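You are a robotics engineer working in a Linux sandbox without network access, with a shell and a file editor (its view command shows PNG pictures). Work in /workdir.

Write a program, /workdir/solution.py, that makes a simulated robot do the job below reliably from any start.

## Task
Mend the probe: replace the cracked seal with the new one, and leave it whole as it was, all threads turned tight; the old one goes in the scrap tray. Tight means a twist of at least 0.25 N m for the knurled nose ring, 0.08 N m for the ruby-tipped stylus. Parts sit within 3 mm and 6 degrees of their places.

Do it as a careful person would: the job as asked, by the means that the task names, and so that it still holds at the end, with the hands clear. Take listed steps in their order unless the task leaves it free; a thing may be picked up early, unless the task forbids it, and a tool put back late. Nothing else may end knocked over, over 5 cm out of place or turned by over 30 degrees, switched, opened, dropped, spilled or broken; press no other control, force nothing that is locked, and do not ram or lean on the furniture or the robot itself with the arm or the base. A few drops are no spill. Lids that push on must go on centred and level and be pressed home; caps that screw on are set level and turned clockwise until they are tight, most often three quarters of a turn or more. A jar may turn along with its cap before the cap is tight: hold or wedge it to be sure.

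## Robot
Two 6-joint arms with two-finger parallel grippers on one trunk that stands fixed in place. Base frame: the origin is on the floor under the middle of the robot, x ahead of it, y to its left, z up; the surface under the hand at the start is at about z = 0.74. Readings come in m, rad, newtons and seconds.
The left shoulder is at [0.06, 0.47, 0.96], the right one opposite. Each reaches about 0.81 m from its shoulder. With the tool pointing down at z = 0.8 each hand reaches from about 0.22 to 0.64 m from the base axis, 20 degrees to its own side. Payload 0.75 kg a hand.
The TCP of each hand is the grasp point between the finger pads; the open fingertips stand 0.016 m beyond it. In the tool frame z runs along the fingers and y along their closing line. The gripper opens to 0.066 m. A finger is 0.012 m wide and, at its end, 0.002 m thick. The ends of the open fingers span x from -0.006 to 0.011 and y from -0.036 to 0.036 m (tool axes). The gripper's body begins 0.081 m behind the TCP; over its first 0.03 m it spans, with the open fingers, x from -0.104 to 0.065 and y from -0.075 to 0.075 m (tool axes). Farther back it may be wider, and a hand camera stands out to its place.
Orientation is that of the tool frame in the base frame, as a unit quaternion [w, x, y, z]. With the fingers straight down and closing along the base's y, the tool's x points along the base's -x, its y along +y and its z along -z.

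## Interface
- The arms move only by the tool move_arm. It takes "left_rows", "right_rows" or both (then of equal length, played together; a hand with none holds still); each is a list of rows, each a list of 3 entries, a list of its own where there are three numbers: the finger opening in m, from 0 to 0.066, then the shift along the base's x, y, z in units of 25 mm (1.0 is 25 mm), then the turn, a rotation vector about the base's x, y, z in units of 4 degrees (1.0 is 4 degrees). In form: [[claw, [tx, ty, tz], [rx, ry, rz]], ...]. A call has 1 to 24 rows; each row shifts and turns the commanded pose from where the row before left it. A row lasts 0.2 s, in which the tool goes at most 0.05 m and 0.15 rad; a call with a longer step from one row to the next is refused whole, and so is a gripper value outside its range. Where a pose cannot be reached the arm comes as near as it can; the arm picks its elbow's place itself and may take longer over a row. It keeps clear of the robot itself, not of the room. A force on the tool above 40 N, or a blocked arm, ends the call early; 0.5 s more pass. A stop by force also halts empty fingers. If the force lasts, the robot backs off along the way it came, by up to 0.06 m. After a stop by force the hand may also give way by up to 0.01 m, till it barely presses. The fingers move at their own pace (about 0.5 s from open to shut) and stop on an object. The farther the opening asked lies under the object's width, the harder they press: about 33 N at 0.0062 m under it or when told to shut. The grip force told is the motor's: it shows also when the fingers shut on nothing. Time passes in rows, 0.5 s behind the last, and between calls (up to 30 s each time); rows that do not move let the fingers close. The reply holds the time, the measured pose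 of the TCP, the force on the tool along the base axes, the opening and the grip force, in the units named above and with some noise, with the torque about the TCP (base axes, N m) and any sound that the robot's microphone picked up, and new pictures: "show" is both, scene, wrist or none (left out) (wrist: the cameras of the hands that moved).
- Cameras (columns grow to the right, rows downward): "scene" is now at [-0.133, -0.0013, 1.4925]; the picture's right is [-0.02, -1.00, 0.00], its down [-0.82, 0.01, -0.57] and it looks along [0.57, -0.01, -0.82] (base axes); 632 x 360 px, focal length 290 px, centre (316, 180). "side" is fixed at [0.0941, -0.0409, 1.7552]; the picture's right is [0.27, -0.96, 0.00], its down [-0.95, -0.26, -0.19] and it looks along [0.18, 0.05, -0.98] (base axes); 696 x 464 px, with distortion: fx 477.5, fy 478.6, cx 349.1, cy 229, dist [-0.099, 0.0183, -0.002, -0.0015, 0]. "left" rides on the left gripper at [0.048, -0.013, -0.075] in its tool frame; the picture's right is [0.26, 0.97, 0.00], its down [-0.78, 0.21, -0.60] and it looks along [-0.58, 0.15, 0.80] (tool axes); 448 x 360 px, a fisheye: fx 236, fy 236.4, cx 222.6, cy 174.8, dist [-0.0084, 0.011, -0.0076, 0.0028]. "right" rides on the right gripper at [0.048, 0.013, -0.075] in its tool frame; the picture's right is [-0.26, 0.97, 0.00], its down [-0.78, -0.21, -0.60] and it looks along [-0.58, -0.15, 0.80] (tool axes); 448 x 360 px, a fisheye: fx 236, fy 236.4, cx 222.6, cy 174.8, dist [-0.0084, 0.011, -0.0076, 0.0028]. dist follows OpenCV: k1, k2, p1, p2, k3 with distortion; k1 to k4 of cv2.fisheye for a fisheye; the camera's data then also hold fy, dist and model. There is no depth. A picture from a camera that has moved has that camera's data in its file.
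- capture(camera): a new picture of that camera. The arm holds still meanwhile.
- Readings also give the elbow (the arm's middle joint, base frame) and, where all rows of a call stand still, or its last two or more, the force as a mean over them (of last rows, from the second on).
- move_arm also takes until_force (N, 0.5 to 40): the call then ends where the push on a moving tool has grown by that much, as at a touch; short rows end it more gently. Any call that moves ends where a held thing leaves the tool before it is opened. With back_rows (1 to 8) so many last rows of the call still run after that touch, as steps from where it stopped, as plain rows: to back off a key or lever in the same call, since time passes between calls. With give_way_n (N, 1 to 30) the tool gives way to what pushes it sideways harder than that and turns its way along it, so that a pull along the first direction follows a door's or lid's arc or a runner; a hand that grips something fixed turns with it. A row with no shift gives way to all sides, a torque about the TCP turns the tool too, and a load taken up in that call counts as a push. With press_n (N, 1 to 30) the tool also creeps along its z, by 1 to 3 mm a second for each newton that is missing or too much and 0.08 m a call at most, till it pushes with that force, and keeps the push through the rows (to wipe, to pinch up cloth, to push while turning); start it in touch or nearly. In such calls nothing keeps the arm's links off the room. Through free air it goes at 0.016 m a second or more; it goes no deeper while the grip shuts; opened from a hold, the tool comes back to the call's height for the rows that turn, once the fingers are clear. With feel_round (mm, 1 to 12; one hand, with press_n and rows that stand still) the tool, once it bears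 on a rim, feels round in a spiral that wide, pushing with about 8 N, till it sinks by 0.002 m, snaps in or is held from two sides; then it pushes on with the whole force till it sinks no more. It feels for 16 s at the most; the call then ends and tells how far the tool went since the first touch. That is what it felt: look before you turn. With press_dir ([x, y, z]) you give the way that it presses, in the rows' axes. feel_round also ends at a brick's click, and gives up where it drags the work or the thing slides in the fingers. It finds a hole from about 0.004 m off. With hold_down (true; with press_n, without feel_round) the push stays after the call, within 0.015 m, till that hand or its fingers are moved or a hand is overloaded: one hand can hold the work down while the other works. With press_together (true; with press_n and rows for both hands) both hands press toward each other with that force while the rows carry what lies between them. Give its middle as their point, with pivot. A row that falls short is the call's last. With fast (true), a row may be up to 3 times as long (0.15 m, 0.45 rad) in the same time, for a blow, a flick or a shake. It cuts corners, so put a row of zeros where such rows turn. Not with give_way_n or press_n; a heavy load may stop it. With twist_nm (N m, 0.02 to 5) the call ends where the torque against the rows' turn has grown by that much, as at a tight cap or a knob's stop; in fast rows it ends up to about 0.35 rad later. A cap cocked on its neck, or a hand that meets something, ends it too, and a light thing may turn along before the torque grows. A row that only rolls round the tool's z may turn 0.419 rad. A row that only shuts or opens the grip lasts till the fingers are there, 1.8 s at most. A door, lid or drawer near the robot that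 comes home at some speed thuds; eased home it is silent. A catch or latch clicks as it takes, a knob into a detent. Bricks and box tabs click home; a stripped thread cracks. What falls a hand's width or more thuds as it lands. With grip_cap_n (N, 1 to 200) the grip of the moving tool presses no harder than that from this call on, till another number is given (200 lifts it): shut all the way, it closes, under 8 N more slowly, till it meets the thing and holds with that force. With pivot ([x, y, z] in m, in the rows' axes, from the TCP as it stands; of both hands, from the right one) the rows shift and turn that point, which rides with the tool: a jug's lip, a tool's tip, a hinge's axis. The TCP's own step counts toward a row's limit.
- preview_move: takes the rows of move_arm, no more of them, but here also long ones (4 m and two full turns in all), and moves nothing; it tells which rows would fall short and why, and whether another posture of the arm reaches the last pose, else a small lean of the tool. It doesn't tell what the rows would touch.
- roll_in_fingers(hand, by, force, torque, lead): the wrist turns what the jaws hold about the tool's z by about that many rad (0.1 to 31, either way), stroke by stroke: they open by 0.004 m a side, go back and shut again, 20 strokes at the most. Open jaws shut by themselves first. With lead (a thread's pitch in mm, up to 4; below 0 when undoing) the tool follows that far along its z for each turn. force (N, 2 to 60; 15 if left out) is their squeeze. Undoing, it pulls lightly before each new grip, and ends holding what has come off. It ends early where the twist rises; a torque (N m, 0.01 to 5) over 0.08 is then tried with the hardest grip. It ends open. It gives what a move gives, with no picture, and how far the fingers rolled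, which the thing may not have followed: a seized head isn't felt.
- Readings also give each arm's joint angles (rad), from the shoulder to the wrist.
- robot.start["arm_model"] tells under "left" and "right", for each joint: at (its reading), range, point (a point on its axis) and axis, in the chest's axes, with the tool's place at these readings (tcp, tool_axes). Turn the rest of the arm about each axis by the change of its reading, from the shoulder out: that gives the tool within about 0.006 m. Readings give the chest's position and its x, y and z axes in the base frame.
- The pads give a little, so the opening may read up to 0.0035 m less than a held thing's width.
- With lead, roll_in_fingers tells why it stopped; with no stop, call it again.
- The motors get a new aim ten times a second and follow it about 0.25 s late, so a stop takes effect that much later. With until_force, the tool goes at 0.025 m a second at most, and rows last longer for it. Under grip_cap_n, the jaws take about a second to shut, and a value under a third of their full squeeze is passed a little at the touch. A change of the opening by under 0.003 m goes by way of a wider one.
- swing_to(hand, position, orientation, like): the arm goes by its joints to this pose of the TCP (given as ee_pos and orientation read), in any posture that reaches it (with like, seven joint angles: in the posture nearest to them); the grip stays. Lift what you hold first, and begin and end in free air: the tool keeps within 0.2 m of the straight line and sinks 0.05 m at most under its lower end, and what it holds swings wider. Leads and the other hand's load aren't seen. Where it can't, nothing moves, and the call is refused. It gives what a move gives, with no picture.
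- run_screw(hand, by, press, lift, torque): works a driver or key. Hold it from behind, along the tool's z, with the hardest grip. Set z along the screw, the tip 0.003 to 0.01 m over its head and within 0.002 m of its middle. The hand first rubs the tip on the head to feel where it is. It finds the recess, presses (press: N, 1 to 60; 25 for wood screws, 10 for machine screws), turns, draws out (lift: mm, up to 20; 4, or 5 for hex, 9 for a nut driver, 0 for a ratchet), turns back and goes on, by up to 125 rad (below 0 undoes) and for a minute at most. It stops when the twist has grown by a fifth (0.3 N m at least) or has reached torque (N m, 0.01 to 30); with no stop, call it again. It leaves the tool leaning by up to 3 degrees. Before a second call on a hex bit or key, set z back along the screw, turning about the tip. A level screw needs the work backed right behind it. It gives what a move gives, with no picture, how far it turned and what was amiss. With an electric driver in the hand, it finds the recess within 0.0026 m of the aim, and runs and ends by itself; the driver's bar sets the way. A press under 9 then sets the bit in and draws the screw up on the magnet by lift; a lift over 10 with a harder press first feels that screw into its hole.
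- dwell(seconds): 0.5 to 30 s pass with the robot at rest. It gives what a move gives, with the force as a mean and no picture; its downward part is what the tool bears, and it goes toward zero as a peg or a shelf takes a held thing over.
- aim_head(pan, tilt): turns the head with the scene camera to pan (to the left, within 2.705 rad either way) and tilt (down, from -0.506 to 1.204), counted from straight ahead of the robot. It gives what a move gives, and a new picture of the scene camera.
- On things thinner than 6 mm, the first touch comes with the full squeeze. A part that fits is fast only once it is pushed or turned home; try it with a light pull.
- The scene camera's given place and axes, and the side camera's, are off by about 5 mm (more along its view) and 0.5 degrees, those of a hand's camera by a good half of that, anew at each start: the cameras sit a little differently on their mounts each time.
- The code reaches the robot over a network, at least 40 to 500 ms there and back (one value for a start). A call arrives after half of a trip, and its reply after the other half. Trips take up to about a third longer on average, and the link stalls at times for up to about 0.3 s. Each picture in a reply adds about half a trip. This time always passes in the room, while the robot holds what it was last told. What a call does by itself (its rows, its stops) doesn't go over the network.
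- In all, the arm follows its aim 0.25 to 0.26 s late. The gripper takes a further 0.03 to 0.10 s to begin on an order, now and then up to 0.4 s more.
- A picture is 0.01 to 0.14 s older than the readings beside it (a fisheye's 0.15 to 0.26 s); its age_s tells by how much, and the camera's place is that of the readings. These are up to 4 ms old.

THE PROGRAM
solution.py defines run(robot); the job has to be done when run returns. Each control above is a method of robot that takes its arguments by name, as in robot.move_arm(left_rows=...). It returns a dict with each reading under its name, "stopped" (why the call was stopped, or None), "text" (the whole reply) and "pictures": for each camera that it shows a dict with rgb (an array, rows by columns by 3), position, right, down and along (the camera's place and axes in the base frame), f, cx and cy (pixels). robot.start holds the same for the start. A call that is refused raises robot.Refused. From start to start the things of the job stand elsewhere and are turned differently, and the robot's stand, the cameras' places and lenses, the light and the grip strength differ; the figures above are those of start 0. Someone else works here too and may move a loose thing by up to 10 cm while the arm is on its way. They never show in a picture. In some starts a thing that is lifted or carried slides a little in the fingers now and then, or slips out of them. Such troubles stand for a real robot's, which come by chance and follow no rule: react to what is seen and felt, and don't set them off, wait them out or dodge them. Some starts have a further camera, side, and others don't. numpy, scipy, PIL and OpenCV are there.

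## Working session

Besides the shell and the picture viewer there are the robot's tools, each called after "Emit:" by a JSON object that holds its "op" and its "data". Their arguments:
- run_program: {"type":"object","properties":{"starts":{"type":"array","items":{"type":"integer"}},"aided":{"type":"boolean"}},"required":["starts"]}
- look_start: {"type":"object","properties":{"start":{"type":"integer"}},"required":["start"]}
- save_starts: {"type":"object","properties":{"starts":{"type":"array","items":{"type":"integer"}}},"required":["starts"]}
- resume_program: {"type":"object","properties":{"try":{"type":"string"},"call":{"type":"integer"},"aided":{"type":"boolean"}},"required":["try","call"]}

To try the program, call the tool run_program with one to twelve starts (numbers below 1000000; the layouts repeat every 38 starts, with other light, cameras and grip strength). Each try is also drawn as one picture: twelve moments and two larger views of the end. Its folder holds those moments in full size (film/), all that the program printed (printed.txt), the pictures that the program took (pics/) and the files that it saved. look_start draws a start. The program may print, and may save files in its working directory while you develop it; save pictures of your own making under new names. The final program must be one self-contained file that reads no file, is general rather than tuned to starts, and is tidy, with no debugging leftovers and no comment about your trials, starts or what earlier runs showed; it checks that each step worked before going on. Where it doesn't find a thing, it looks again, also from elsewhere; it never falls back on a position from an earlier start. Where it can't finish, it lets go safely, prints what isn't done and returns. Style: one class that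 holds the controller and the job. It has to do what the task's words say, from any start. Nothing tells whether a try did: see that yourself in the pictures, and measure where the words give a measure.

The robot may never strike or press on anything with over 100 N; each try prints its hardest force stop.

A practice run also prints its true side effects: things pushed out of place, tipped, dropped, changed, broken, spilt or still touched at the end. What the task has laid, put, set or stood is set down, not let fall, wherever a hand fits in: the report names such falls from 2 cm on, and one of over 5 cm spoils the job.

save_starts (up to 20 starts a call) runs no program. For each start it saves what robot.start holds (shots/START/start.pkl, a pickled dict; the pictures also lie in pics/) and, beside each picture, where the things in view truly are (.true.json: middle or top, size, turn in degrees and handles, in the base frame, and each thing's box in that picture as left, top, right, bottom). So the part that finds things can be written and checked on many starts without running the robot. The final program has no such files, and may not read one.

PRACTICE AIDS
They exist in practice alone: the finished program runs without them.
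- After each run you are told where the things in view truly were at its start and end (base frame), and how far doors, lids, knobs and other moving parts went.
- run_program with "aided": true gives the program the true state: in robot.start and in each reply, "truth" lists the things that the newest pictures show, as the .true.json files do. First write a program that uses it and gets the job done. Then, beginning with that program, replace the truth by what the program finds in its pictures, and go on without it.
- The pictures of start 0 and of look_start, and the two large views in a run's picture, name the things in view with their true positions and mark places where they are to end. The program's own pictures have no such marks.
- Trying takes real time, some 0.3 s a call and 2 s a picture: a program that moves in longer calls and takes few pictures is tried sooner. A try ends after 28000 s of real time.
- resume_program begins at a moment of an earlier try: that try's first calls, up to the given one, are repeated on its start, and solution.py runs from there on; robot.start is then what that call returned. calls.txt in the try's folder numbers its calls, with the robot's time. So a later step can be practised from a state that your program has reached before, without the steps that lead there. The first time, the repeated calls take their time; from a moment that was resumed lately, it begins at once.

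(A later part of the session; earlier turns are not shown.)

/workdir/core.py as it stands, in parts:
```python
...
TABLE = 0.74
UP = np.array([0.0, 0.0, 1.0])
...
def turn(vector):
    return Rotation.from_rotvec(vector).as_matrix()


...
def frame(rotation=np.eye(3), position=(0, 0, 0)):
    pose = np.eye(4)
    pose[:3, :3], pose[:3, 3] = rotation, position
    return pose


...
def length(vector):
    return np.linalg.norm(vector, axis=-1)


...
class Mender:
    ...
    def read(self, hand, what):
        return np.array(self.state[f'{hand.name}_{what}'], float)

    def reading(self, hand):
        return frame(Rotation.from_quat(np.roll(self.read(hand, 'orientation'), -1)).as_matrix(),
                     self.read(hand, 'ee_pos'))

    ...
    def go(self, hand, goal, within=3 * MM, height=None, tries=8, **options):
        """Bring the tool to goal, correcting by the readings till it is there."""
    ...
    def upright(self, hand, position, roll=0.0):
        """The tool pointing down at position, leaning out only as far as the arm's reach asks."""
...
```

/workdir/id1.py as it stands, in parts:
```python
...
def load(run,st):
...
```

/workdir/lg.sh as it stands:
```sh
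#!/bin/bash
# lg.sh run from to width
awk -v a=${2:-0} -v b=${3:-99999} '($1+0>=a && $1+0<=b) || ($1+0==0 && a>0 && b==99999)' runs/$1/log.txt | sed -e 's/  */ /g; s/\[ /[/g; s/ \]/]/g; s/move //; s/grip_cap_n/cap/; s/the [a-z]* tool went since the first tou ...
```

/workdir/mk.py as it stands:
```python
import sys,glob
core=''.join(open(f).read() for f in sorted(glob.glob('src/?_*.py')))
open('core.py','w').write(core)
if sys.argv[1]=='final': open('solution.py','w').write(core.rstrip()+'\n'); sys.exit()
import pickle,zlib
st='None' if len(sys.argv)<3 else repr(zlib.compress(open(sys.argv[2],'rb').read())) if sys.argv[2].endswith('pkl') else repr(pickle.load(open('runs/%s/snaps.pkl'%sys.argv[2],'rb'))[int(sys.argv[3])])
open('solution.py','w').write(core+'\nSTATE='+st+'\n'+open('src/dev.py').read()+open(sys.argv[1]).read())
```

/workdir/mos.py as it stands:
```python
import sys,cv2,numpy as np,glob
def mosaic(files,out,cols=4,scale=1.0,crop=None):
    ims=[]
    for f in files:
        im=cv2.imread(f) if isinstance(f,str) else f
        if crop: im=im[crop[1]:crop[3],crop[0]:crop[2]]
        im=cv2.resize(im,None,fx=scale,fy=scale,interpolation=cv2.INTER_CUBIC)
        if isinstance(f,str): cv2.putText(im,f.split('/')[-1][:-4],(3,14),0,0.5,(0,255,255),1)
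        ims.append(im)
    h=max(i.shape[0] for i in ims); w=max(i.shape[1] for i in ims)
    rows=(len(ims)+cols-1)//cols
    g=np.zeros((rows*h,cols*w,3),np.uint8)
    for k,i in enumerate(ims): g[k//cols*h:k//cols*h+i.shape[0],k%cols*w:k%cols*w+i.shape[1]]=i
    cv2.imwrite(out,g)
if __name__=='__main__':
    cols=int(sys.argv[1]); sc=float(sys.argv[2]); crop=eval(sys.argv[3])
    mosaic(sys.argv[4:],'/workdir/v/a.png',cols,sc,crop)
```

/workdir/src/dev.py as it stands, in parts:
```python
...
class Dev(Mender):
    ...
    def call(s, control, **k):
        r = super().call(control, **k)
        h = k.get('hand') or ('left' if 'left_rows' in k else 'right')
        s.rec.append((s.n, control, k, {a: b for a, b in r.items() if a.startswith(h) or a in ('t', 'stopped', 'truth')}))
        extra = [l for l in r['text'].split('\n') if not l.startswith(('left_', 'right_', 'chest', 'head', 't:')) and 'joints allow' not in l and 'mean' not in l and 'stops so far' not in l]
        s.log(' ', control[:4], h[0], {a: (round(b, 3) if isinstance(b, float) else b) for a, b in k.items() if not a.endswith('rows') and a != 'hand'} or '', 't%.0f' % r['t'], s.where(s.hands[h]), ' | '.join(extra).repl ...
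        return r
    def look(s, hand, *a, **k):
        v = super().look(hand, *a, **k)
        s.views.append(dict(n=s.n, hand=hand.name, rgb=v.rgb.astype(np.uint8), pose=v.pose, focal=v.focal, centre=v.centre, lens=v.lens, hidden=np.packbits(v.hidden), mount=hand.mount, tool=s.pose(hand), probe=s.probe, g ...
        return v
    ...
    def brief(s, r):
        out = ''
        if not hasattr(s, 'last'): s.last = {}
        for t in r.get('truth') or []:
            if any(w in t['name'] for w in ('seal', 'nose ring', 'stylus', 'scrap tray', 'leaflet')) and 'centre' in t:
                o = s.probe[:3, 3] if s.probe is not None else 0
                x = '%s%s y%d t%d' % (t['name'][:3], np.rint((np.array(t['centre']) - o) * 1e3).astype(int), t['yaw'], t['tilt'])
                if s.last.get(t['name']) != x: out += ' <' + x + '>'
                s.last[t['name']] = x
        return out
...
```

```bash
cd /workdir; ./lg.sh 018_start0 | head -120
```

```text
318 l t333 p[-1.1 1.5 123.6] tilt[-0.3 0.4] q6 2.71 gap 48.3/33N F[-6 6 0] T[-0.12 -0.06 0.09] <knu[-1 2 117] y62 t1>
319 l {press_n: 4, feel_round: 4} t352 p[0.3 -0.6 104.7] tilt[0.2 0.5] q6 2.73 gap 47.9/33N F[6 -6 8] T[0.14 0.46 -0.16] went: [-0.0001, -0.0001, -0.0019] <knu[0 0 100] y61 t0>
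320 swin l {position: [0.4088, 0.0489, 0.8519], orientation: [0.028483627434492096, 0.8058987686055801, -0.5912526395800395, 0.011669358072257184], like: [0.864, 0.794, 0.0, 1.054, 0.044, 1.281, 2.726]} t352 p[0.3 -0.3 104.7] tilt[0.5 -0.4] q6 2.72 gap 47.9/32
321 l t353 p[0.3 -0.2 104.8] tilt[0.4 -0.5] q6 2.72 gap 47.9/32N F[8 -9 5] T[0.24 0.07 0.12] 
322 l {press_n: 3} t356 p[0.1 0. 104.2] tilt[0.4 -0.6] q6 0.03 gap 47.9/32N F[4 -3 7] T[0. 0.37 0.12] <knu[0 0 100] y-93 t0>
323 swin l {position: [0.4086, 0.0495, 0.8514], orientation: [0.0052720839332197995, 0.393091723376039, 0.9189911332861191, -0.030106462524702362], like: [0.86, 0.78, 0.0, 1.084, 0.054, 1.25, 0.033]} t357 p[0.1 0. 104.2] tilt[0.4 -0.6] q6 0.03 gap 47.9/32N F[5
324 l t359 p[0.3 -0.1 103.5] tilt[0.5 -0.6] q6 -2.65 gap 47.9/32N F[5 -5 2] T[-0.13 0.24 0.16] <knu[0 0 100] y113 t0>
325 l t360 p[0.1 1.8 103.1] tilt[0.4 -0.1] q6 -2.66 gap 66.0/0N F[2 -2 2] T[-0.14 -0.05 0.16] <knu[0 0 100] y112 t0>
326 l t363 p[-2.6 2.8 100.] tilt[-0.2 0.2] q6 2.72 gap 66.0/0N F[1 -2 0] T[0.05 0.05 -0.14] 
327 l t364 p[0.1 1.6 99.6] tilt[-0.1 0.5] q6 2.73 gap 66.0/0N F[-9 11 1] T[-0.12 -0.03 0.09] 
328 l t365 p[0.7 -1.4 102.2] tilt[-0.1 -0.] q6 2.71 gap 66.0/0N F[0 1 -5] T[-0.04 -0.13 0.08] 
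329 l t366 p[0.6 -1.7 102.5] tilt[-0.2 -0.1] q6 2.71 gap 47.9/33N F[4 -6 0] T[0.2 0.15 0.] 
330 l t369 p[2.8 -1.2 103.3] tilt[0.1 -0.3] q6 -2.68 gap 47.3/31N F[7 -5 0] T[0.35 0.04 0.15] <knu[0 0 99] y159 t0>
331 l t371 p[1.9 -1.5 105.1] tilt[-0. -0.4] q6 -2.69 gap 66.0/0N F[7 -9 -2] T[0.15 0.06 0.08] 
332 l t374 p[1.6 -2.5 107.2] tilt[-0.2 -0.6] q6 2.69 gap 66.0/0N F[5 -5 -2] T[0.09 0.05 -0.1] 
333 l t375 p[4.2 -1.6 104.1] tilt[0.8 -0.5] q6 2.74 gap 66.0/0N F[3 -3 2] T[0.05 0.12 -0.11] 
334 l t376 p[2.5 -1.2 103.6] tilt[-0.2 0.3] q6 2.72 gap 66.0/0N F[-9 11 1] T[-0.05 -0.1 0.1] 
335 l t377 p[0.9 -2.3 103.] tilt[-0.3 0.5] q6 2.72 gap 47.3/33N F[-10 12 1] T[-0.19 -0.32 0.18] 
336 l t381 p[0.4 -0.5 101.6] tilt[-0.9 1.] q6 -2.65 gap 47.9/33N F[-8 7 0] T[0.15 0.05 0.86] <knu[0 0 98] y-154 t0>
337 l t382 p[1.6 -2.5 101.7] tilt[-0.6 0.5] q6 -2.68 gap 66.0/0N F[-3 3 1] T[0.15 0.05 0.09] 
338 l t385 p[3.3 -3.5 101.4] tilt[-0.1 0.2] q6 2.70 gap 66.0/0N F[4 -4 -1] T[-0.01 0.04 -0.07] 
339 l t386 p[-0.1 0.1 96.9] tilt[-0.5 0.6] q6 2.73 gap 66.0/0N F[10 -12 -2] T[0.1 0.03 -0.14] 
340 l t387 p[0.1 -0.8 102.4] tilt[-0. -0.3] q6 2.71 gap 66.0/0N F[10 -12 -2] T[0.08 -0.01 0.11] 
341 l t388 p[0.3 -0.2 102.3] tilt[0.1 -0.3] q6 2.71 gap 47.3/33N F[12 -13 1] T[0.3 0.09 -0.03] 
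342 l t390 p[1.7 1.9 102.9] tilt[-0.2 -0.1] q6 1.82 gap 47.3/32N F[0 0 1] T[0.39 0.57 0.18] <knu[0 0 98] y156 t0>
343 l t391 p[2.1 0.1 103.] tilt[0.1 -0.6] q6 0.93 gap 47.3/33N F[-5 4 -4] T[0.13 0.25 0.17] <knu[0 0 98] y104 t0>
344 l t393 p[1.4 -1.5 102.9] tilt[0.2 -0.7] q6 0.04 gap 47.3/33N F[1 -3 -2] T[0. 0.05 0.46] <knu[0 0 97] y53 t0>
345 l t394 p[1.4 -1.5 102.9] tilt[0.3 -0.8] q6 0.03 gap 47.3/33N F[1 -3 -1] T[0. -0.1 0.38] <knu[0 0 97] y52 t0>
346 l t395 p[1.4 -1.6 102.9] tilt[0.2 -0.8] q6 -0.02 gap 47.3/33N F[2 -4 -2] T[0.15 -0.17 0.47] <knu[0 0 97] y50 t0>
347 l t397 p[1.3 -1.6 102.9] tilt[0.1 -0.7] q6 -0.07 gap 47.3/32N F[-2 1 -2] T[-0.12 -0.29 0.62] <knu[0 0 97] y47 t0>
348 l t398 p[1.2 -1.6 103.] tilt[0.1 -0.8] q6 -0.12 gap 47.3/33N F[2 -3 -1] T[0.03 -0.26 0.61] <knu[0 0 97] y44 t0>
348 CHECKPOINT ring
349 l t399 p[0.7 -1.4 103.1] tilt[-0.1 -0.6] q6 -0.14 gap 66.0/0N F[6 -7 -3] T[-0.07 -0.07 0.14] 
351 l t400 p[1.3 -0.6 150.8] tilt[-0.2 -0.1] q6 -0.13 gap 66.0/0N F[1 -1 -4] T[-0.11 0.02 -0.12] 
352 l t401 p[1.3 -1.7 170.1] tilt[0.7 0.3] q6 0.02 gap 66.0/0N F[3 -3 -5] T[0.01 -0.03 -0.12] 
353 l t403 p[-79.7 38.6 175.] tilt[0.1 -0.4] q6 0.02 gap 66.0/0N F[7 -9 0] T[0.12 0.01 0.09] 
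355 l t404 p[-81. 38.2 174.6] tilt[0.2 -0.4] q6 0.02 gap 40.1/0N F[7 -9 0] T[0.09 0.11 -0.04] 
356 l t405 p[-120. 49. 172.3] tilt[0.1 -0.1] q6 0.01 gap 40.1/0N F[6 -9 -1] T[0.13 0. 0.05] 
358 l t407 p[-122.5 50.5 54.7] tilt[-0.1 -0.1] q6 -0.02 gap 40.1/0N F[1 -2 2] T[0.08 0.01 0.09] 
360 l t409 p[-122.8 50.7 53.7] tilt[-0.1 -0.1] q6 -0.02 gap 40.1/0N F[0 -1 3] T[0.11 0.05 0.04] 
362 l t410 p[-122.1 50.5 19.7] tilt[-0.1 0.5] q6 -0.03 gap 40.1/0N F[-5 6 4] T[0.07 0.12 0.04] 
363 l t410 p[-119.8 47.2 19.6] tilt[0.1 -0.5] q6 -0.03 gap 40.1/0N F[-4 5 3] T[0.13 0.06 -0.17] 
364 l t411 p[-118.8 46.3 20.] tilt[0.2 -0.7] q6 -0.03 gap 40.1/0N F[-1 1 2] T[0.07 0.02 -0.08] 
365 l t412 p[-117.6 46.8 19.6] tilt[0.3 -0.8] q6 -0.03 gap 40.1/0N F[2 -4 0] T[0.13 0.07 -0.07] 
366 l t413 p[-118.6 48.4 18.4] tilt[0.2 -0.6] q6 -0.03 gap 40.1/0N F[3 -5 -1] T[0.14 0.03 -0.05] 
367 l t414 p[-119.1 49.3 17.8] tilt[0.2 -0.5] q6 -0.03 gap 40.1/0N F[2 -5 -2] T[0.12 0.08 -0.1] 
369 l {cap: 200} t415 p[-119.4 49.5 17.8] tilt[0.1 -0.5] q6 -0.03 gap 16.3/33N F[2 -2 -1] T[-0.06 -0.08 0.07] <rub[-120 49 26] y137 t0>
371 l t417 p[-115.9 45.5 167.9] tilt[-0.1 0.3] q6 0.00 gap 16.3/33N F[0 0 -6] T[-0.04 -0.04 -0.11] <rub[-114 46 176] y137 t1>
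373 l t422 p[-2.9 -1.4 174.6] tilt[-0.1 -1.5] q6 2.72 gap 16.3/33N F[-10 12 -3] T[-0.1 0. -0.12] <rub[-3 0 182] y-59 t3>
374 l t422 p[0. 1.6 178.1] tilt[-0. 0.5] q6 2.73 gap 16.3/33N F[-10 12 -3] T[-0.11 -0.03 -0.08] <rub[0 2 186] y-59 t1>
375 l t423 p[0.6 -0.2 162.1] tilt[0. 0.1] q6 2.72 gap 16.3/33N F[1 -2 2] T[0.09 0.01 0.11] <rub[1 1 170] y-60 t1>
376 l t424 p[0.7 0.7 149.3] tilt[-0.3 0.4] q6 2.72 gap 16.3/33N F[-4 2 2] T[-0.06 -0.11 -0.02] <rub[1 2 157] y-60 t1>
377 l t425 p[0.5 0.5 141.3] tilt[-0.3 0.1] q6 2.72 gap 16.3/32N F[9 -11 1] T[0.1 0.04 -0.04] <rub[1 2 149] y-60 t1>
378 l t426 p[0.9 0.4 140.6] tilt[-0.1 -0.] q6 2.72 gap 16.3/33N F[9 -12 -1] T[0.15 0.08 -0.06] <rub[1 2 148] y-60 t1>
379 truth <rub[1 2 147] y-60 t1>
379 CHECKPOINT b
380 l {press_n: 4, feel_round: 4} t435 p[0.1 -0.7 131.] tilt[0.1 -0.7] q6 2.72 gap 16.3/33N F[-3 4 0] T[-0.12 -0.25 -0.01] went: [-0.0013, -0.0003, -0.0032] | stopped in row 9 : it sank and bears again, or is held from two sides; RESET <rub[0 0 139] y-60 t0>
381 l {until_force: 0.5} t436 p[0.1 -0.7 131.] tilt[0.1 -0.7] q6 2.72 gap 16.3/33N F[-2 1 1] T[-0.14 -0.12 0.03] stopped in row 3 : the force on the tool changed by as much as was asked; the commanded pose now lies on the rows line, as far along as the tool go
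382 swin l {position: [0.4086, 0.0488, 0.8782], orientation: [0.028190800930587682, 0.8046707627431271, -0.59292804640703, 0.012106779639057815], like: [0.859, 0.754, 0.0, 1.04, 0.058, 1.319, 2.716]} t437 p[0.1 -0.7 130.9] tilt[0.2 -0.6] q6 2.72 gap 16.3/33N F
383 l t438 p[0.1 -0.7 130.9] tilt[0.2 -0.6] q6 2.72 gap 16.3/34N F[1 -1 4] T[-0.17 -0.01 -0.05] 
384 l {press_n: 3} t441 p[-0.4 0.2 130.3] tilt[0.3 -0.5] q6 0.03 gap 16.3/33N F[-2 3 8] T[0.02 0.14 0.11] <rub[0 0 139] y146 t0>
385 swin l {position: [0.4081, 0.0497, 0.8775000000000001], orientation: [0.005383589695293333, 0.3972193658042466, 0.9172130205105741, -0.03013415666539068], like: [0.86, 0.75, 0.0, 1.047, 0.052, 1.318, 0.03]} t442 p[-0.4 0.2 130.3] tilt[0.4 -0.6] q6 0.03 gap
386 l t444 p[0.3 -0.4 130.2] tilt[0.5 -0.8] q6 -2.66 gap 16.3/33N F[6 -7 4] T[0.11 0.15 0.1] <rub[0 0 138] y-9 t0>
387 l t445 p[-1.6 1.7 129.9] tilt[0.1 -0.1] q6 -2.66 gap 36.4/0N F[-3 4 1] T[-0.11 -0.06 0.13] 
388 l t448 p[-3.7 3.4 125.4] tilt[-0.2 0.4] q6 2.72 gap 36.4/0N F[-6 9 -1] T[-0.1 -0.05 -0.12] 
389 l t449 p[-1.4 0.9 128.9] tilt[-0.2 0.2] q6 2.72 gap 36.4/0N F[-10 10 0] T[-0.13 -0.02 -0.1] 
390 l t450 p[-0.2 -0.9 129.2] tilt[-0.3 0.3] q6 2.72 gap 36.4/0N F[-9 9 -1] T[0.14 0.06 0.06] 
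391 l t451 p[0.2 -0.9 129.2] tilt[-0.1 0.2] q6 2.72 gap 16.7/33N F[-4 4 2] T[-0.09 0.09 -0.03] 
392 l t454 p[0.6 -0.6 128.5] tilt[-0.4 0.5] q6 -2.67 gap 16.7/33N F[-3 2 3] T[0.35 0.11 0.11] <rub[0 0 138] y45 t0>
393 l t455 p[1.9 -1.6 128.6] tilt[0. 0.2] q6 -2.68 gap 35.7/0N F[-4 4 -1] T[0.05 0.16 0.05] <rub[0 0 138] y44 t0>
394 l t459 p[2.6 -2.7 128.8] tilt[0.2 -0.2] q6 2.71 gap 35.7/0N F[3 -3 1] T[-0.02 0.01 -0.1] 
395 l t459 p[2. -1.7 126.5] tilt[0. 0.1] q6 2.74 gap 35.7/0N F[12 -12 -2] T[0.04 0.07 -0.12] 
396 l t460 p[-0.9 -0.8 125.8] tilt[-0.5 0.] q6 2.72 gap 35.7/0N F[10 -13 -1] T[-0.01 -0.01 0.14] 
397 l t461 p[-0.9 0.3 126.3] tilt[-0.5 0.3] q6 2.72 gap 35.7/0N F[8 -10 -4] T[-0.14 -0.03 0.13] 
398 l t462 p[-0.9 0.2 129.] tilt[-0.7 0.4] q6 2.72 gap 35.7/0N F[-4 3 -3] T[-0.13 -0.04 0.16] 
399 l t463 p[0. 0.3 129.1] tilt[-0.4 0.3] q6 2.72 gap 16.7/33N F[6 -8 1] T[0.13 0.09 0.1] <rub[0 0 138] y45 t0>
400 l t466 p[-0.5 0. 128.6] tilt[-0.3 0.3] q6 -2.67 gap 16.7/33N F[3 -5 0] T[-0.01 -0.05 0.15] <rub[0 0 137] y96 t0>
401 l t467 p[-0.8 -0.3 128.8] tilt[-0.5 0.2] q6 -2.69 gap 35.7/0N F[1 -2 -2] T[-0.01 -0.09 0.12] <rub[0 0 137] y95 t0>
402 l t471 p[1.1 -1.4 132.1] tilt[-0.2 -0.1] q6 2.70 gap 35.7/0N F[7 -8 0] T[0.09 0.05 -0.11] 
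403 l t472 p[1.6 0.7 129.9] tilt[0.4 -0.2] q6 2.74 gap 35.7/0N F[12 -13 -2] T[0.03 0.13 -0.09] 
404 l t472 p[-1.8 1.9 129.2] tilt[-0.3 0.4] q6 2.72 gap 35.7/0N F[-5 8 1] T[0.01 -0.1 0.11] 
405 l t473 p[-2.1 1.4 125.9] tilt[-0.5 0.7] q6 2.72 gap 35.7/0N F[-10 12 -1] T[-0.02 -0.1 0.14] 
406 l t474 p[-0.3 -0.5 126.7] tilt[-0.4 0.7] q6 2.72 gap 35.7/0N F[-10 11 -1] T[-0.01 -0.1 0.11] 
407 l t475 p[0.2 -0.8 126.6] tilt[-0.4 0.5] q6 2.72 gap 16.7/33N F[2 -2 5] T[0.29 0.1 0.11] 
408 l t479 p[0.3 -0.5 126.] tilt[-0.3 0.6] q6 -2.67 gap 16.7/33N F[0 1 2] T[0.1 -0.11 0.15] <rub[0 0 136] y144 t0>
409 l t480 p[0.7 -1.8 125.9] tilt[-0.3 0.4] q6 -2.68 gap 35.7/0N F[5 -4 2] T[0.15 0.02 0.05] 
410 l t483 p[-4.6 -5.7 125.7] tilt[-0.5 0.3] q6 2.70 gap 35.7/0N F[-3 2 1] T[-0.13 -0.21 -0.12] 
411 l t484 p[6.2 3.7 126.6] tilt[-0. 0.1] q6 2.74 gap 35.7/0N F[10 -11 -2] T[0. 0.12 -0.13] 
412 l t485 p[-1.7 -1. 127.2] tilt[0.2 -0.2] q6 2.72 gap 35.7/0N F[6 -7 -2] T[-0.07 -0.08 0.14] 
413 l t486 p[-2. -0.7 127.4] tilt[0. -0.] q6 2.72 gap 35.7/0N F[-2 0 -2] T[-0.12 -0.06 0.17] 
414 l t486 p[-2.1 -0.9 127.9] tilt[0.1 -0.1] q6 2.72 gap 35.7/0N F[-5 6 -2] T[-0.09 -0.06 0.19] 
415 l t487 p[-1.1 -1.9 130.] tilt[0.3 -0.2] q6 2.71 gap 35.7/0N F[-8 7 -3] T[-0.09 -0.08 0.11] 
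416 l t488 p[-0.3 -1.3 130.1] tilt[0.3 -0.2] q6 2.71 gap 35.7/0N F[-4 4 -1] T[0.07 0.11 0.1] 
417 l t488 p[0.4 -2. 130.1] tilt[0.5 -0.4] q6 2.71 gap 35.7/0N F[-4 3 0] T[0.09 0.09 0.07] 
418 l t489 p[1.5 -1.8 130.3] tilt[0.6 -0.6] q6 2.71 gap 35.7/0N F[2 -2 1] T[0.1 0.11 0.1] 
419 l t490 p[0.7 -3. 129.6] tilt[0.4 -0.9] q6 2.71 gap 16.3/33N F[7 -10 5] T[0.23 0.16 0.09] <rub[0 0 136] y146 t0>
420 l t492 p[-1.7 -2.5 129.4] tilt[0.1 -0.6] q6 1.81 gap 16.3/33N F[0 -2 2] T[0.04 -0.01 0.13] <rub[0 0 136] y95 t0>
421 l t494 p[-2.8 -0.4 129.2] tilt[-0.2 -0.2] q6 0.92 gap 16.3/33N F[-4 2 3] T[-0.24 0.07 0.17] <rub[0 0 136] y44 t0>
422 l t495 p[-1.8 1.8 129.] tilt[-0.2 0.1] q6 0.01 gap 16.3/33N F[-7 6 1] T[-0.03 -0.07 0.12] <rub[0 0 136] y-8 t0>
423 l t497 p[0.6 2.4 129.] tilt[0.1 -0.1] q6 -0.88 gap 16.3/33N F[-1 1 3] T[0.24 0.22 0.27] <rub[0 0 136] y-58 t0>
424 l t498 p[0.6 2.4 129.] tilt[0. -0.1] q6 -0.93 gap 16.3/33N F[-11 12 0] T[-0.1 -0.02 0.26] <rub[0 0 136] y-61 t0>
425 l t500 p[0.6 2.1 129.] tilt[0.1 -0.1] q6 -0.99 gap 16.3/33N F[-12 12 0] T[-0.09 -0.15 0.35] 
426 l t501 p[0.7 1.5 129.] tilt[0. -0.2] q6 -1.03 gap 16.3/33N F[-12 12 0] T[-0.06 -0.1 0.39] 
427 l t502 p[0.9 1.5 129.] tilt[0.1 -0.1] q6 -1.08 gap 16.3/33N F[-2 2 2] T[-0.03 0.03 0.43] 
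427 CHECKPOINT stylus
428 l t504 p[4.9 3.7 128.9] tilt[0.6 -0.2] q6 -1.58 gap 15.0/33N F[-7 10 0] T[0.13 0.12 0.19] 
429 l t505 p[5. 3.6 128.9] tilt[0.6 -0.2] q6 -1.58 gap 15.0/32N F[-4 5 -1] T[0.11 0.1 -0.23] 
430 l t506 p[4.9 3.7 128.9] tilt[0.6 -0.1] q6 -1.57 gap 15.0/33N F[-9 12 0] T[-0.06 -0.08 -0.29] <rub[0 0 136] y-60 t0>
431 l t507 p[4.9 3.8 128.9] tilt[0.6 -0.1] q6 -1.55 gap 15.0/33N F[-2 5 0] T[-0.02 0.02 -0.26] <rub[0 0 136] y-59 t0>
432 l t508 p[4.9 3.8 128.8] tilt[0.5 -0.1] q6 -1.53 gap 15.0/34N F[-3 5 2] T[-0.14 -0.09 -0.25] <rub[0 0 136] y-58 t0>
433 l t509 p[4.9 3.9 128.8] tilt[0.5 -0.1] q6 -1.51 gap 14.6/33N F[-2 5 1] T[-0.1 -0.1 -0.25] <rub[0 0 136] y-57 t0>
434 l t510 p[4.7 4.1 128.9] tilt[0.5 0.] q6 -1.48 gap 14.6/33N F[-8 10 0] T[-0.17 -0.07 -0.3] <rub[0 0 136] y-56 t0>
435 l t511 p[4.7 4.1 128.8] tilt[0.4 -0.1] q6 -1.47 gap 14.6/33N F[2 -1 3] T[0.26 0.03 -0.34] <rub[0 0 136] y-55 t0>
436 l t512 p[4.6 4.2 128.9] tilt[0.4 0.1] q6 -1.45 gap 14.6/33N F[-12 15 0] T[-0.18 -0.13 -0.27] <rub[0 0 136] y-54 t0>
```

```bash
cd /workdir && python3 - <<'E'
s=open('src/dev.py').read()
s=s.replace("if not a.endswith('rows') and a != 'hand'","if not a.endswith('rows') and a not in ('hand', 'position', 'orientation', 'like')")
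s=s.replace("gap=float(s.read(hand, 'finger_gap'))))","gap=float(s.read(hand, 'finger_gap')), truth=dict(getattr(s, 'known', {})), reading=s.reading(hand), bias=hand.bias.copy()))")
s=s.replace("""        for t in r.get('truth') or []:
""","""        if not hasattr(s, 'known'): s.known = {}
        for t in r.get('truth') or []:
            s.known[t['name']] = t
""")
open('src/dev.py','w').write(s)
E
cat > e10.py <<'E'
def experiment(m):
    m.brief(m.robot.start)
    t=m.known['knurled nose ring']
    m.probe=frame(turn(np.radians(t['yaw'])*UP),t['centre'][:2]+[TABLE]); P=m.probe[:3,3]
    L,R=m.hands['left'],m.hands['right']
    park=lambda h: m.go(h,m.upright(h,np.array([0.22,0.40*np.sign(h.shoulder[1]),1.05])),0.02)
    park(L);park(R)
    r=m.robot.aim_head(pan=0,tilt=0.95); m.brief(r)
    pickle.dump((r['pictures']['scene'],m.known),open('scene.pkl','wb'))
    near=lambda p:min((L,R),key=lambda h:length(h.shoulder-p))
    h=near(P)
    m.go(h,m.upright(h,P+[0,0,0.21],-1.2),0.01,tries=2); m.look(h)
    S=np.array(m.known['new seal']['centre']); m.go(h,m.upright(h,S+[0,0,0.2]),0.01,tries=2); m.look(h)
    S=np.array(m.known['scrap tray']['centre'])
    if h is L: park(L)
    m.go(R,m.upright(R,S+[0,0,0.19]),0.01,tries=2); m.look(R)
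E
python3 mk.py e10.py
```

```text
(no output)
```

Emit:
{"op": "run_program", "data": {"starts": [40,42,44,47,51,52,53,55,59,66,67,68], "aided": true}}

```text
start 40: the program ran to its end; ended at 27 s after 11 calls; force stops 0; side effects: none; picture: runs/019_start40/film.png
truly, at the start (base frame, m): new seal middle [0.57, 0.004, 0.745], turned 36.0 degrees; knurled nose ring middle [0.46, 0.1, 0.837], turned -90.0 degrees; ruby-tipped stylus middle [0.46, 0.1, 0.876], turned -90.0 degrees; scrap top [0.365, -0.046, 0.744], turned -54.0 degrees; scrap tray middle [0.365, -0.046, 0.754], turned -54.0 degrees
truly, at the end (base frame, m): new seal middle [0.57, 0.004, 0.745], turned 36.0 degrees; knurled nose ring middle [0.46, 0.1, 0.837], turned -90.0 degrees; ruby-tipped stylus middle [0.46, 0.1, 0.876], turned -90.0 degrees; scrap top [0.365, -0.046, 0.744], turned -54.0 degrees; scrap tray middle [0.365, -0.046, 0.754], turned -54.0 degrees; leaflet middle [0.75, 0.156, 0.873], turned -100.0 degrees

start 42: the program ran to its end; ended at 19 s after 10 calls; force stops 0; side effects: none; picture: runs/019_start42/film.png
truly, at the start (base frame, m): new seal middle [0.439, 0.152, 0.745], turned -160.0 degrees; knurled nose ring middle [0.41, 0.05, 0.837], turned -90.0 degrees; ruby-tipped stylus middle [0.41, 0.05, 0.876], turned -90.0 degrees; scrap top [0.363, -0.25, 0.744], turned -77.0 degrees; scrap tray middle [0.363, -0.25, 0.754], turned -77.0 degrees; leaflet middle [0.693, -0.024, 0.873], turned -93.0 degrees
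truly, at the end (base frame, m): new seal middle [0.439, 0.152, 0.745], turned -160.0 degrees; knurled nose ring middle [0.41, 0.05, 0.837], turned -90.0 degrees; ruby-tipped stylus middle [0.41, 0.05, 0.876], turned -90.0 degrees; scrap top [0.363, -0.25, 0.744], turned -77.0 degrees; scrap tray middle [0.363, -0.25, 0.754], turned -77.0 degrees; leaflet middle [0.693, -0.024, 0.873], turned -93.0 degrees

start 44: the program ran to its end; ended at 20 s after 11 calls; force stops 0; side effects: none; picture: runs/019_start44/film.png
truly, at the start (base frame, m): new seal middle [0.273, 0.03, 0.745], turned -141.0 degrees; knurled nose ring middle [0.396, 0.184, 0.837], turned -45.0 degrees; ruby-tipped stylus middle [0.396, 0.184, 0.876], turned -45.0 degrees; scrap top [0.508, -0.084, 0.744], turned -81.0 degrees; scrap tray middle [0.508, -0.084, 0.754], turned -81.0 degrees; leaflet middle [0.58, 0.312, 0.873], turned -39.0 degrees
truly, at the end (base frame, m): new seal middle [0.273, 0.03, 0.745], turned -141.0 degrees; knurled nose ring middle [0.396, 0.184, 0.837], turned -45.0 degrees; ruby-tipped stylus middle [0.396, 0.184, 0.876], turned -45.0 degrees; scrap top [0.508, -0.084, 0.744], turned -81.0 degrees; scrap tray middle [0.508, -0.084, 0.754], turned -81.0 degrees; leaflet middle [0.58, 0.312, 0.873], turned -39.0 degrees

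start 47: the program ran to its end; ended at 21 s after 11 calls; force stops 0; side effects: none; picture: runs/019_start47/film.png
truly, at the start (base frame, m): new seal middle [0.526, -0.013, 0.745], turned -77.0 degrees; knurled nose ring middle [0.41, 0.05, 0.837], turned -90.0 degrees; ruby-tipped stylus middle [0.41, 0.05, 0.876], turned -90.0 degrees; scrap top [0.415, -0.167, 0.744], turned -101.0 degrees; scrap tray middle [0.415, -0.167, 0.754], turned -101.0 degrees; leaflet middle [0.705, -0.023, 0.873], turned -102.0 degrees
truly, at the end (base frame, m): new seal middle [0.526, -0.013, 0.745], turned -77.0 degrees; knurled nose ring middle [0.41, 0.05, 0.837], turned -90.0 degrees; ruby-tipped stylus middle [0.41, 0.05, 0.876], turned -90.0 degrees; scrap top [0.415, -0.167, 0.744], turned -101.0 degrees; scrap tray middle [0.415, -0.167, 0.754], turned -101.0 degrees; leaflet middle [0.705, -0.023, 0.873], turned -102.0 degrees

start 51: the program ran to its end; ended at 21 s after 11 calls; force stops 0; side effects: none; picture: runs/019_start51/film.png
truly, at the start (base frame, m): new seal middle [0.373, 0.234, 0.745], turned 57.0 degrees; knurled nose ring middle [0.325, 0.184, 0.837], turned -45.0 degrees; ruby-tipped stylus middle [0.325, 0.184, 0.876], turned -45.0 degrees; scrap top [0.494, -0.025, 0.744], turned -40.0 degrees; leaflet middle [0.602, 0.313, 0.873], turned -58.0 degrees; scrap tray middle [0.494, -0.025, 0.754], turned -40.0 degrees
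truly, at the end (base frame, m): new seal middle [0.373, 0.234, 0.745], turned 57.0 degrees; knurled nose ring middle [0.325, 0.184, 0.837], turned -45.0 degrees; ruby-tipped stylus middle [0.325, 0.184, 0.876], turned -45.0 degrees; scrap top [0.494, -0.025, 0.744], turned -40.0 degrees; scrap tray middle [0.494, -0.025, 0.754], turned -40.0 degrees; leaflet middle [0.602, 0.313, 0.873], turned -58.0 degrees

start 52: the program ran to its end; ended at 19 s after 10 calls; force stops 0; side effects: none; picture: runs/019_start52/film.png
truly, at the start (base frame, m): new seal middle [0.511, 0.305, 0.745], turned -32.0 degrees; knurled nose ring middle [0.41, 0.05, 0.837], turned -90.0 degrees; ruby-tipped stylus middle [0.41, 0.05, 0.876], turned -90.0 degrees; scrap top [0.348, -0.267, 0.744], turned -123.0 degrees; scrap tray middle [0.348, -0.267, 0.754], turned -123.0 degrees; leaflet middle [0.621, -0.078, 0.873], turned -81.0 degrees
truly, at the end (base frame, m): new seal middle [0.511, 0.305, 0.745], turned -32.0 degrees; knurled nose ring middle [0.41, 0.05, 0.837], turned -90.0 degrees; ruby-tipped stylus middle [0.41, 0.05, 0.876], turned -90.0 degrees; scrap top [0.348, -0.267, 0.744], turned -123.0 degrees; scrap tray middle [0.348, -0.267, 0.754], turned -123.0 degrees; leaflet middle [0.621, -0.078, 0.873], turned -81.0 degrees

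start 53: the program ran to its end; ended at 26 s after 11 calls; force stops 0; side effects: none; picture: runs/019_start53/film.png
truly, at the start (base frame, m): new seal middle [0.506, 0.022, 0.745], turned -59.0 degrees; knurled nose ring middle [0.46, 0.1, 0.837], turned -90.0 degrees; ruby-tipped stylus middle [0.46, 0.1, 0.876], turned -90.0 degrees; scrap top [0.323, -0.055, 0.744], turned -75.0 degrees; scrap tray middle [0.323, -0.055, 0.754], turned -75.0 degrees
truly, at the end (base frame, m): new seal middle [0.506, 0.022, 0.745], turned -59.0 degrees; knurled nose ring middle [0.46, 0.1, 0.837], turned -90.0 degrees; ruby-tipped stylus middle [0.46, 0.1, 0.876], turned -90.0 degrees; scrap top [0.323, -0.055, 0.744], turned -75.0 degrees; scrap tray middle [0.323, -0.055, 0.754], turned -75.0 degrees; leaflet middle [0.708, 0.038, 0.873], turned -97.0 degrees

start 55: the program ran to its end; ended at 17 s after 10 calls; force stops 0; side effects: none; picture: runs/019_start55/film.png
truly, at the start (base frame, m): new seal middle [0.395, 0.308, 0.745], turned 141.0 degrees; knurled nose ring middle [0.361, 0.219, 0.837], turned -45.0 degrees; ruby-tipped stylus middle [0.361, 0.219, 0.876], turned -45.0 degrees; scrap top [0.395, 0.0, 0.744], turned -42.0 degrees; leaflet middle [0.518, 0.401, 0.873], turned -40.0 degrees
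truly, at the end (base frame, m): new seal middle [0.395, 0.308, 0.745], turned 141.0 degrees; knurled nose ring middle [0.361, 0.219, 0.837], turned -45.0 degrees; ruby-tipped stylus middle [0.361, 0.219, 0.876], turned -45.0 degrees; scrap top [0.395, 0.0, 0.744], turned -42.0 degrees; scrap tray middle [0.395, 0.0, 0.754], turned -42.0 degrees; leaflet middle [0.518, 0.401, 0.873], turned -40.0 degrees

start 59: the program ran to its end; ended at 21 s after 11 calls; force stops 0; side effects: none; picture: runs/019_start59/film.png
truly, at the start (base frame, m): new seal middle [0.447, -0.023, 0.745], turned 47.0 degrees; knurled nose ring middle [0.41, 0.05, 0.837], turned -90.0 degrees; ruby-tipped stylus middle [0.41, 0.05, 0.876], turned -90.0 degrees; scrap top [0.388, -0.143, 0.744], turned -79.0 degrees; scrap tray middle [0.388, -0.143, 0.754], turned -79.0 degrees
truly, at the end (base frame, m): new seal middle [0.447, -0.023, 0.745], turned 47.0 degrees; knurled nose ring middle [0.41, 0.05, 0.837], turned -90.0 degrees; ruby-tipped stylus middle [0.41, 0.05, 0.876], turned -90.0 degrees; scrap top [0.388, -0.143, 0.744], turned -79.0 degrees; scrap tray middle [0.388, -0.143, 0.754], turned -79.0 degrees; leaflet middle [0.655, 0.032, 0.873], turned -85.0 degrees

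start 66: the program ran to its end; ended at 20 s after 10 calls; force stops 0; side effects: none; picture: runs/019_start66/film.png
truly, at the start (base frame, m): new seal middle [0.435, 0.088, 0.745], turned 92.0 degrees; knurled nose ring middle [0.41, 0.0, 0.837], turned -90.0 degrees; ruby-tipped stylus middle [0.41, 0.0, 0.876], turned -90.0 degrees; scrap top [0.389, -0.291, 0.744], turned -128.0 degrees; scrap tray middle [0.389, -0.291, 0.754], turned -128.0 degrees; leaflet middle [0.703, -0.044, 0.873], turned -95.0 degrees
truly, at the end (base frame, m): new seal middle [0.435, 0.088, 0.745], turned 92.0 degrees; knurled nose ring middle [0.41, 0.0, 0.837], turned -90.0 degrees; ruby-tipped stylus middle [0.41, 0.0, 0.876], turned -90.0 degrees; scrap top [0.389, -0.291, 0.744], turned -128.0 degrees; scrap tray middle [0.389, -0.291, 0.754], turned -128.0 degrees; leaflet middle [0.703, -0.044, 0.873], turned -95.0 degrees

start 67: the program ran to its end; ended at 23 s after 10 calls; force stops 0; side effects: none; picture: runs/019_start67/film.png
truly, at the start (base frame, m): new seal middle [0.359, 0.275, 0.745], turned 35.0 degrees; knurled nose ring middle [0.325, 0.184, 0.837], turned -45.0 degrees; ruby-tipped stylus middle [0.325, 0.184, 0.876], turned -45.0 degrees; scrap top [0.438, -0.105, 0.744], turned -15.0 degrees; scrap tray middle [0.438, -0.105, 0.754], turned -15.0 degrees; leaflet middle [0.494, 0.365, 0.873], turned -41.0 degrees
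truly, at the end (base frame, m): new seal middle [0.359, 0.275, 0.745], turned 35.0 degrees; knurled nose ring middle [0.325, 0.184, 0.837], turned -45.0 degrees; ruby-tipped stylus middle [0.325, 0.184, 0.876], turned -45.0 degrees; scrap top [0.438, -0.105, 0.744], turned -15.0 degrees; scrap tray middle [0.438, -0.105, 0.754], turned -15.0 degrees; leaflet middle [0.494, 0.365, 0.873], turned -41.0 degrees

start 68: the program ran to its end; ended at 20 s after 10 calls; force stops 0; side effects: none; picture: runs/019_start68/film.png
truly, at the start (base frame, m): new seal middle [0.234, 0.014, 0.745], turned 4.0 degrees; knurled nose ring middle [0.325, 0.184, 0.837], turned -45.0 degrees; ruby-tipped stylus middle [0.325, 0.184, 0.876], turned -45.0 degrees; scrap top [0.444, -0.073, 0.744], turned -46.0 degrees; scrap tray middle [0.444, -0.073, 0.754], turned -46.0 degrees
truly, at the end (base frame, m): new seal middle [0.234, 0.014, 0.745], turned 4.0 degrees; knurled nose ring middle [0.325, 0.184, 0.837], turned -45.0 degrees; ruby-tipped stylus middle [0.325, 0.184, 0.876], turned -45.0 degrees; scrap top [0.444, -0.073, 0.744], turned -46.0 degrees; scrap tray middle [0.444, -0.073, 0.754], turned -46.0 degrees; leaflet middle [0.541, 0.364, 0.873], turned -59.0 degrees
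```

```bash
cd /workdir; python3 - <<'E'
import pickle,glob,numpy as np
from mos import mosaic
ims=[np.asarray(pickle.load(open(f,'rb'))[0]['rgb'],np.uint8)[20:280,80:560,::-1].copy() for f in sorted(glob.glob('runs/019_*/scene.pkl'))]
mosaic(ims,'v/a.png',3,1.25)
E
```

```text
(no output)
```

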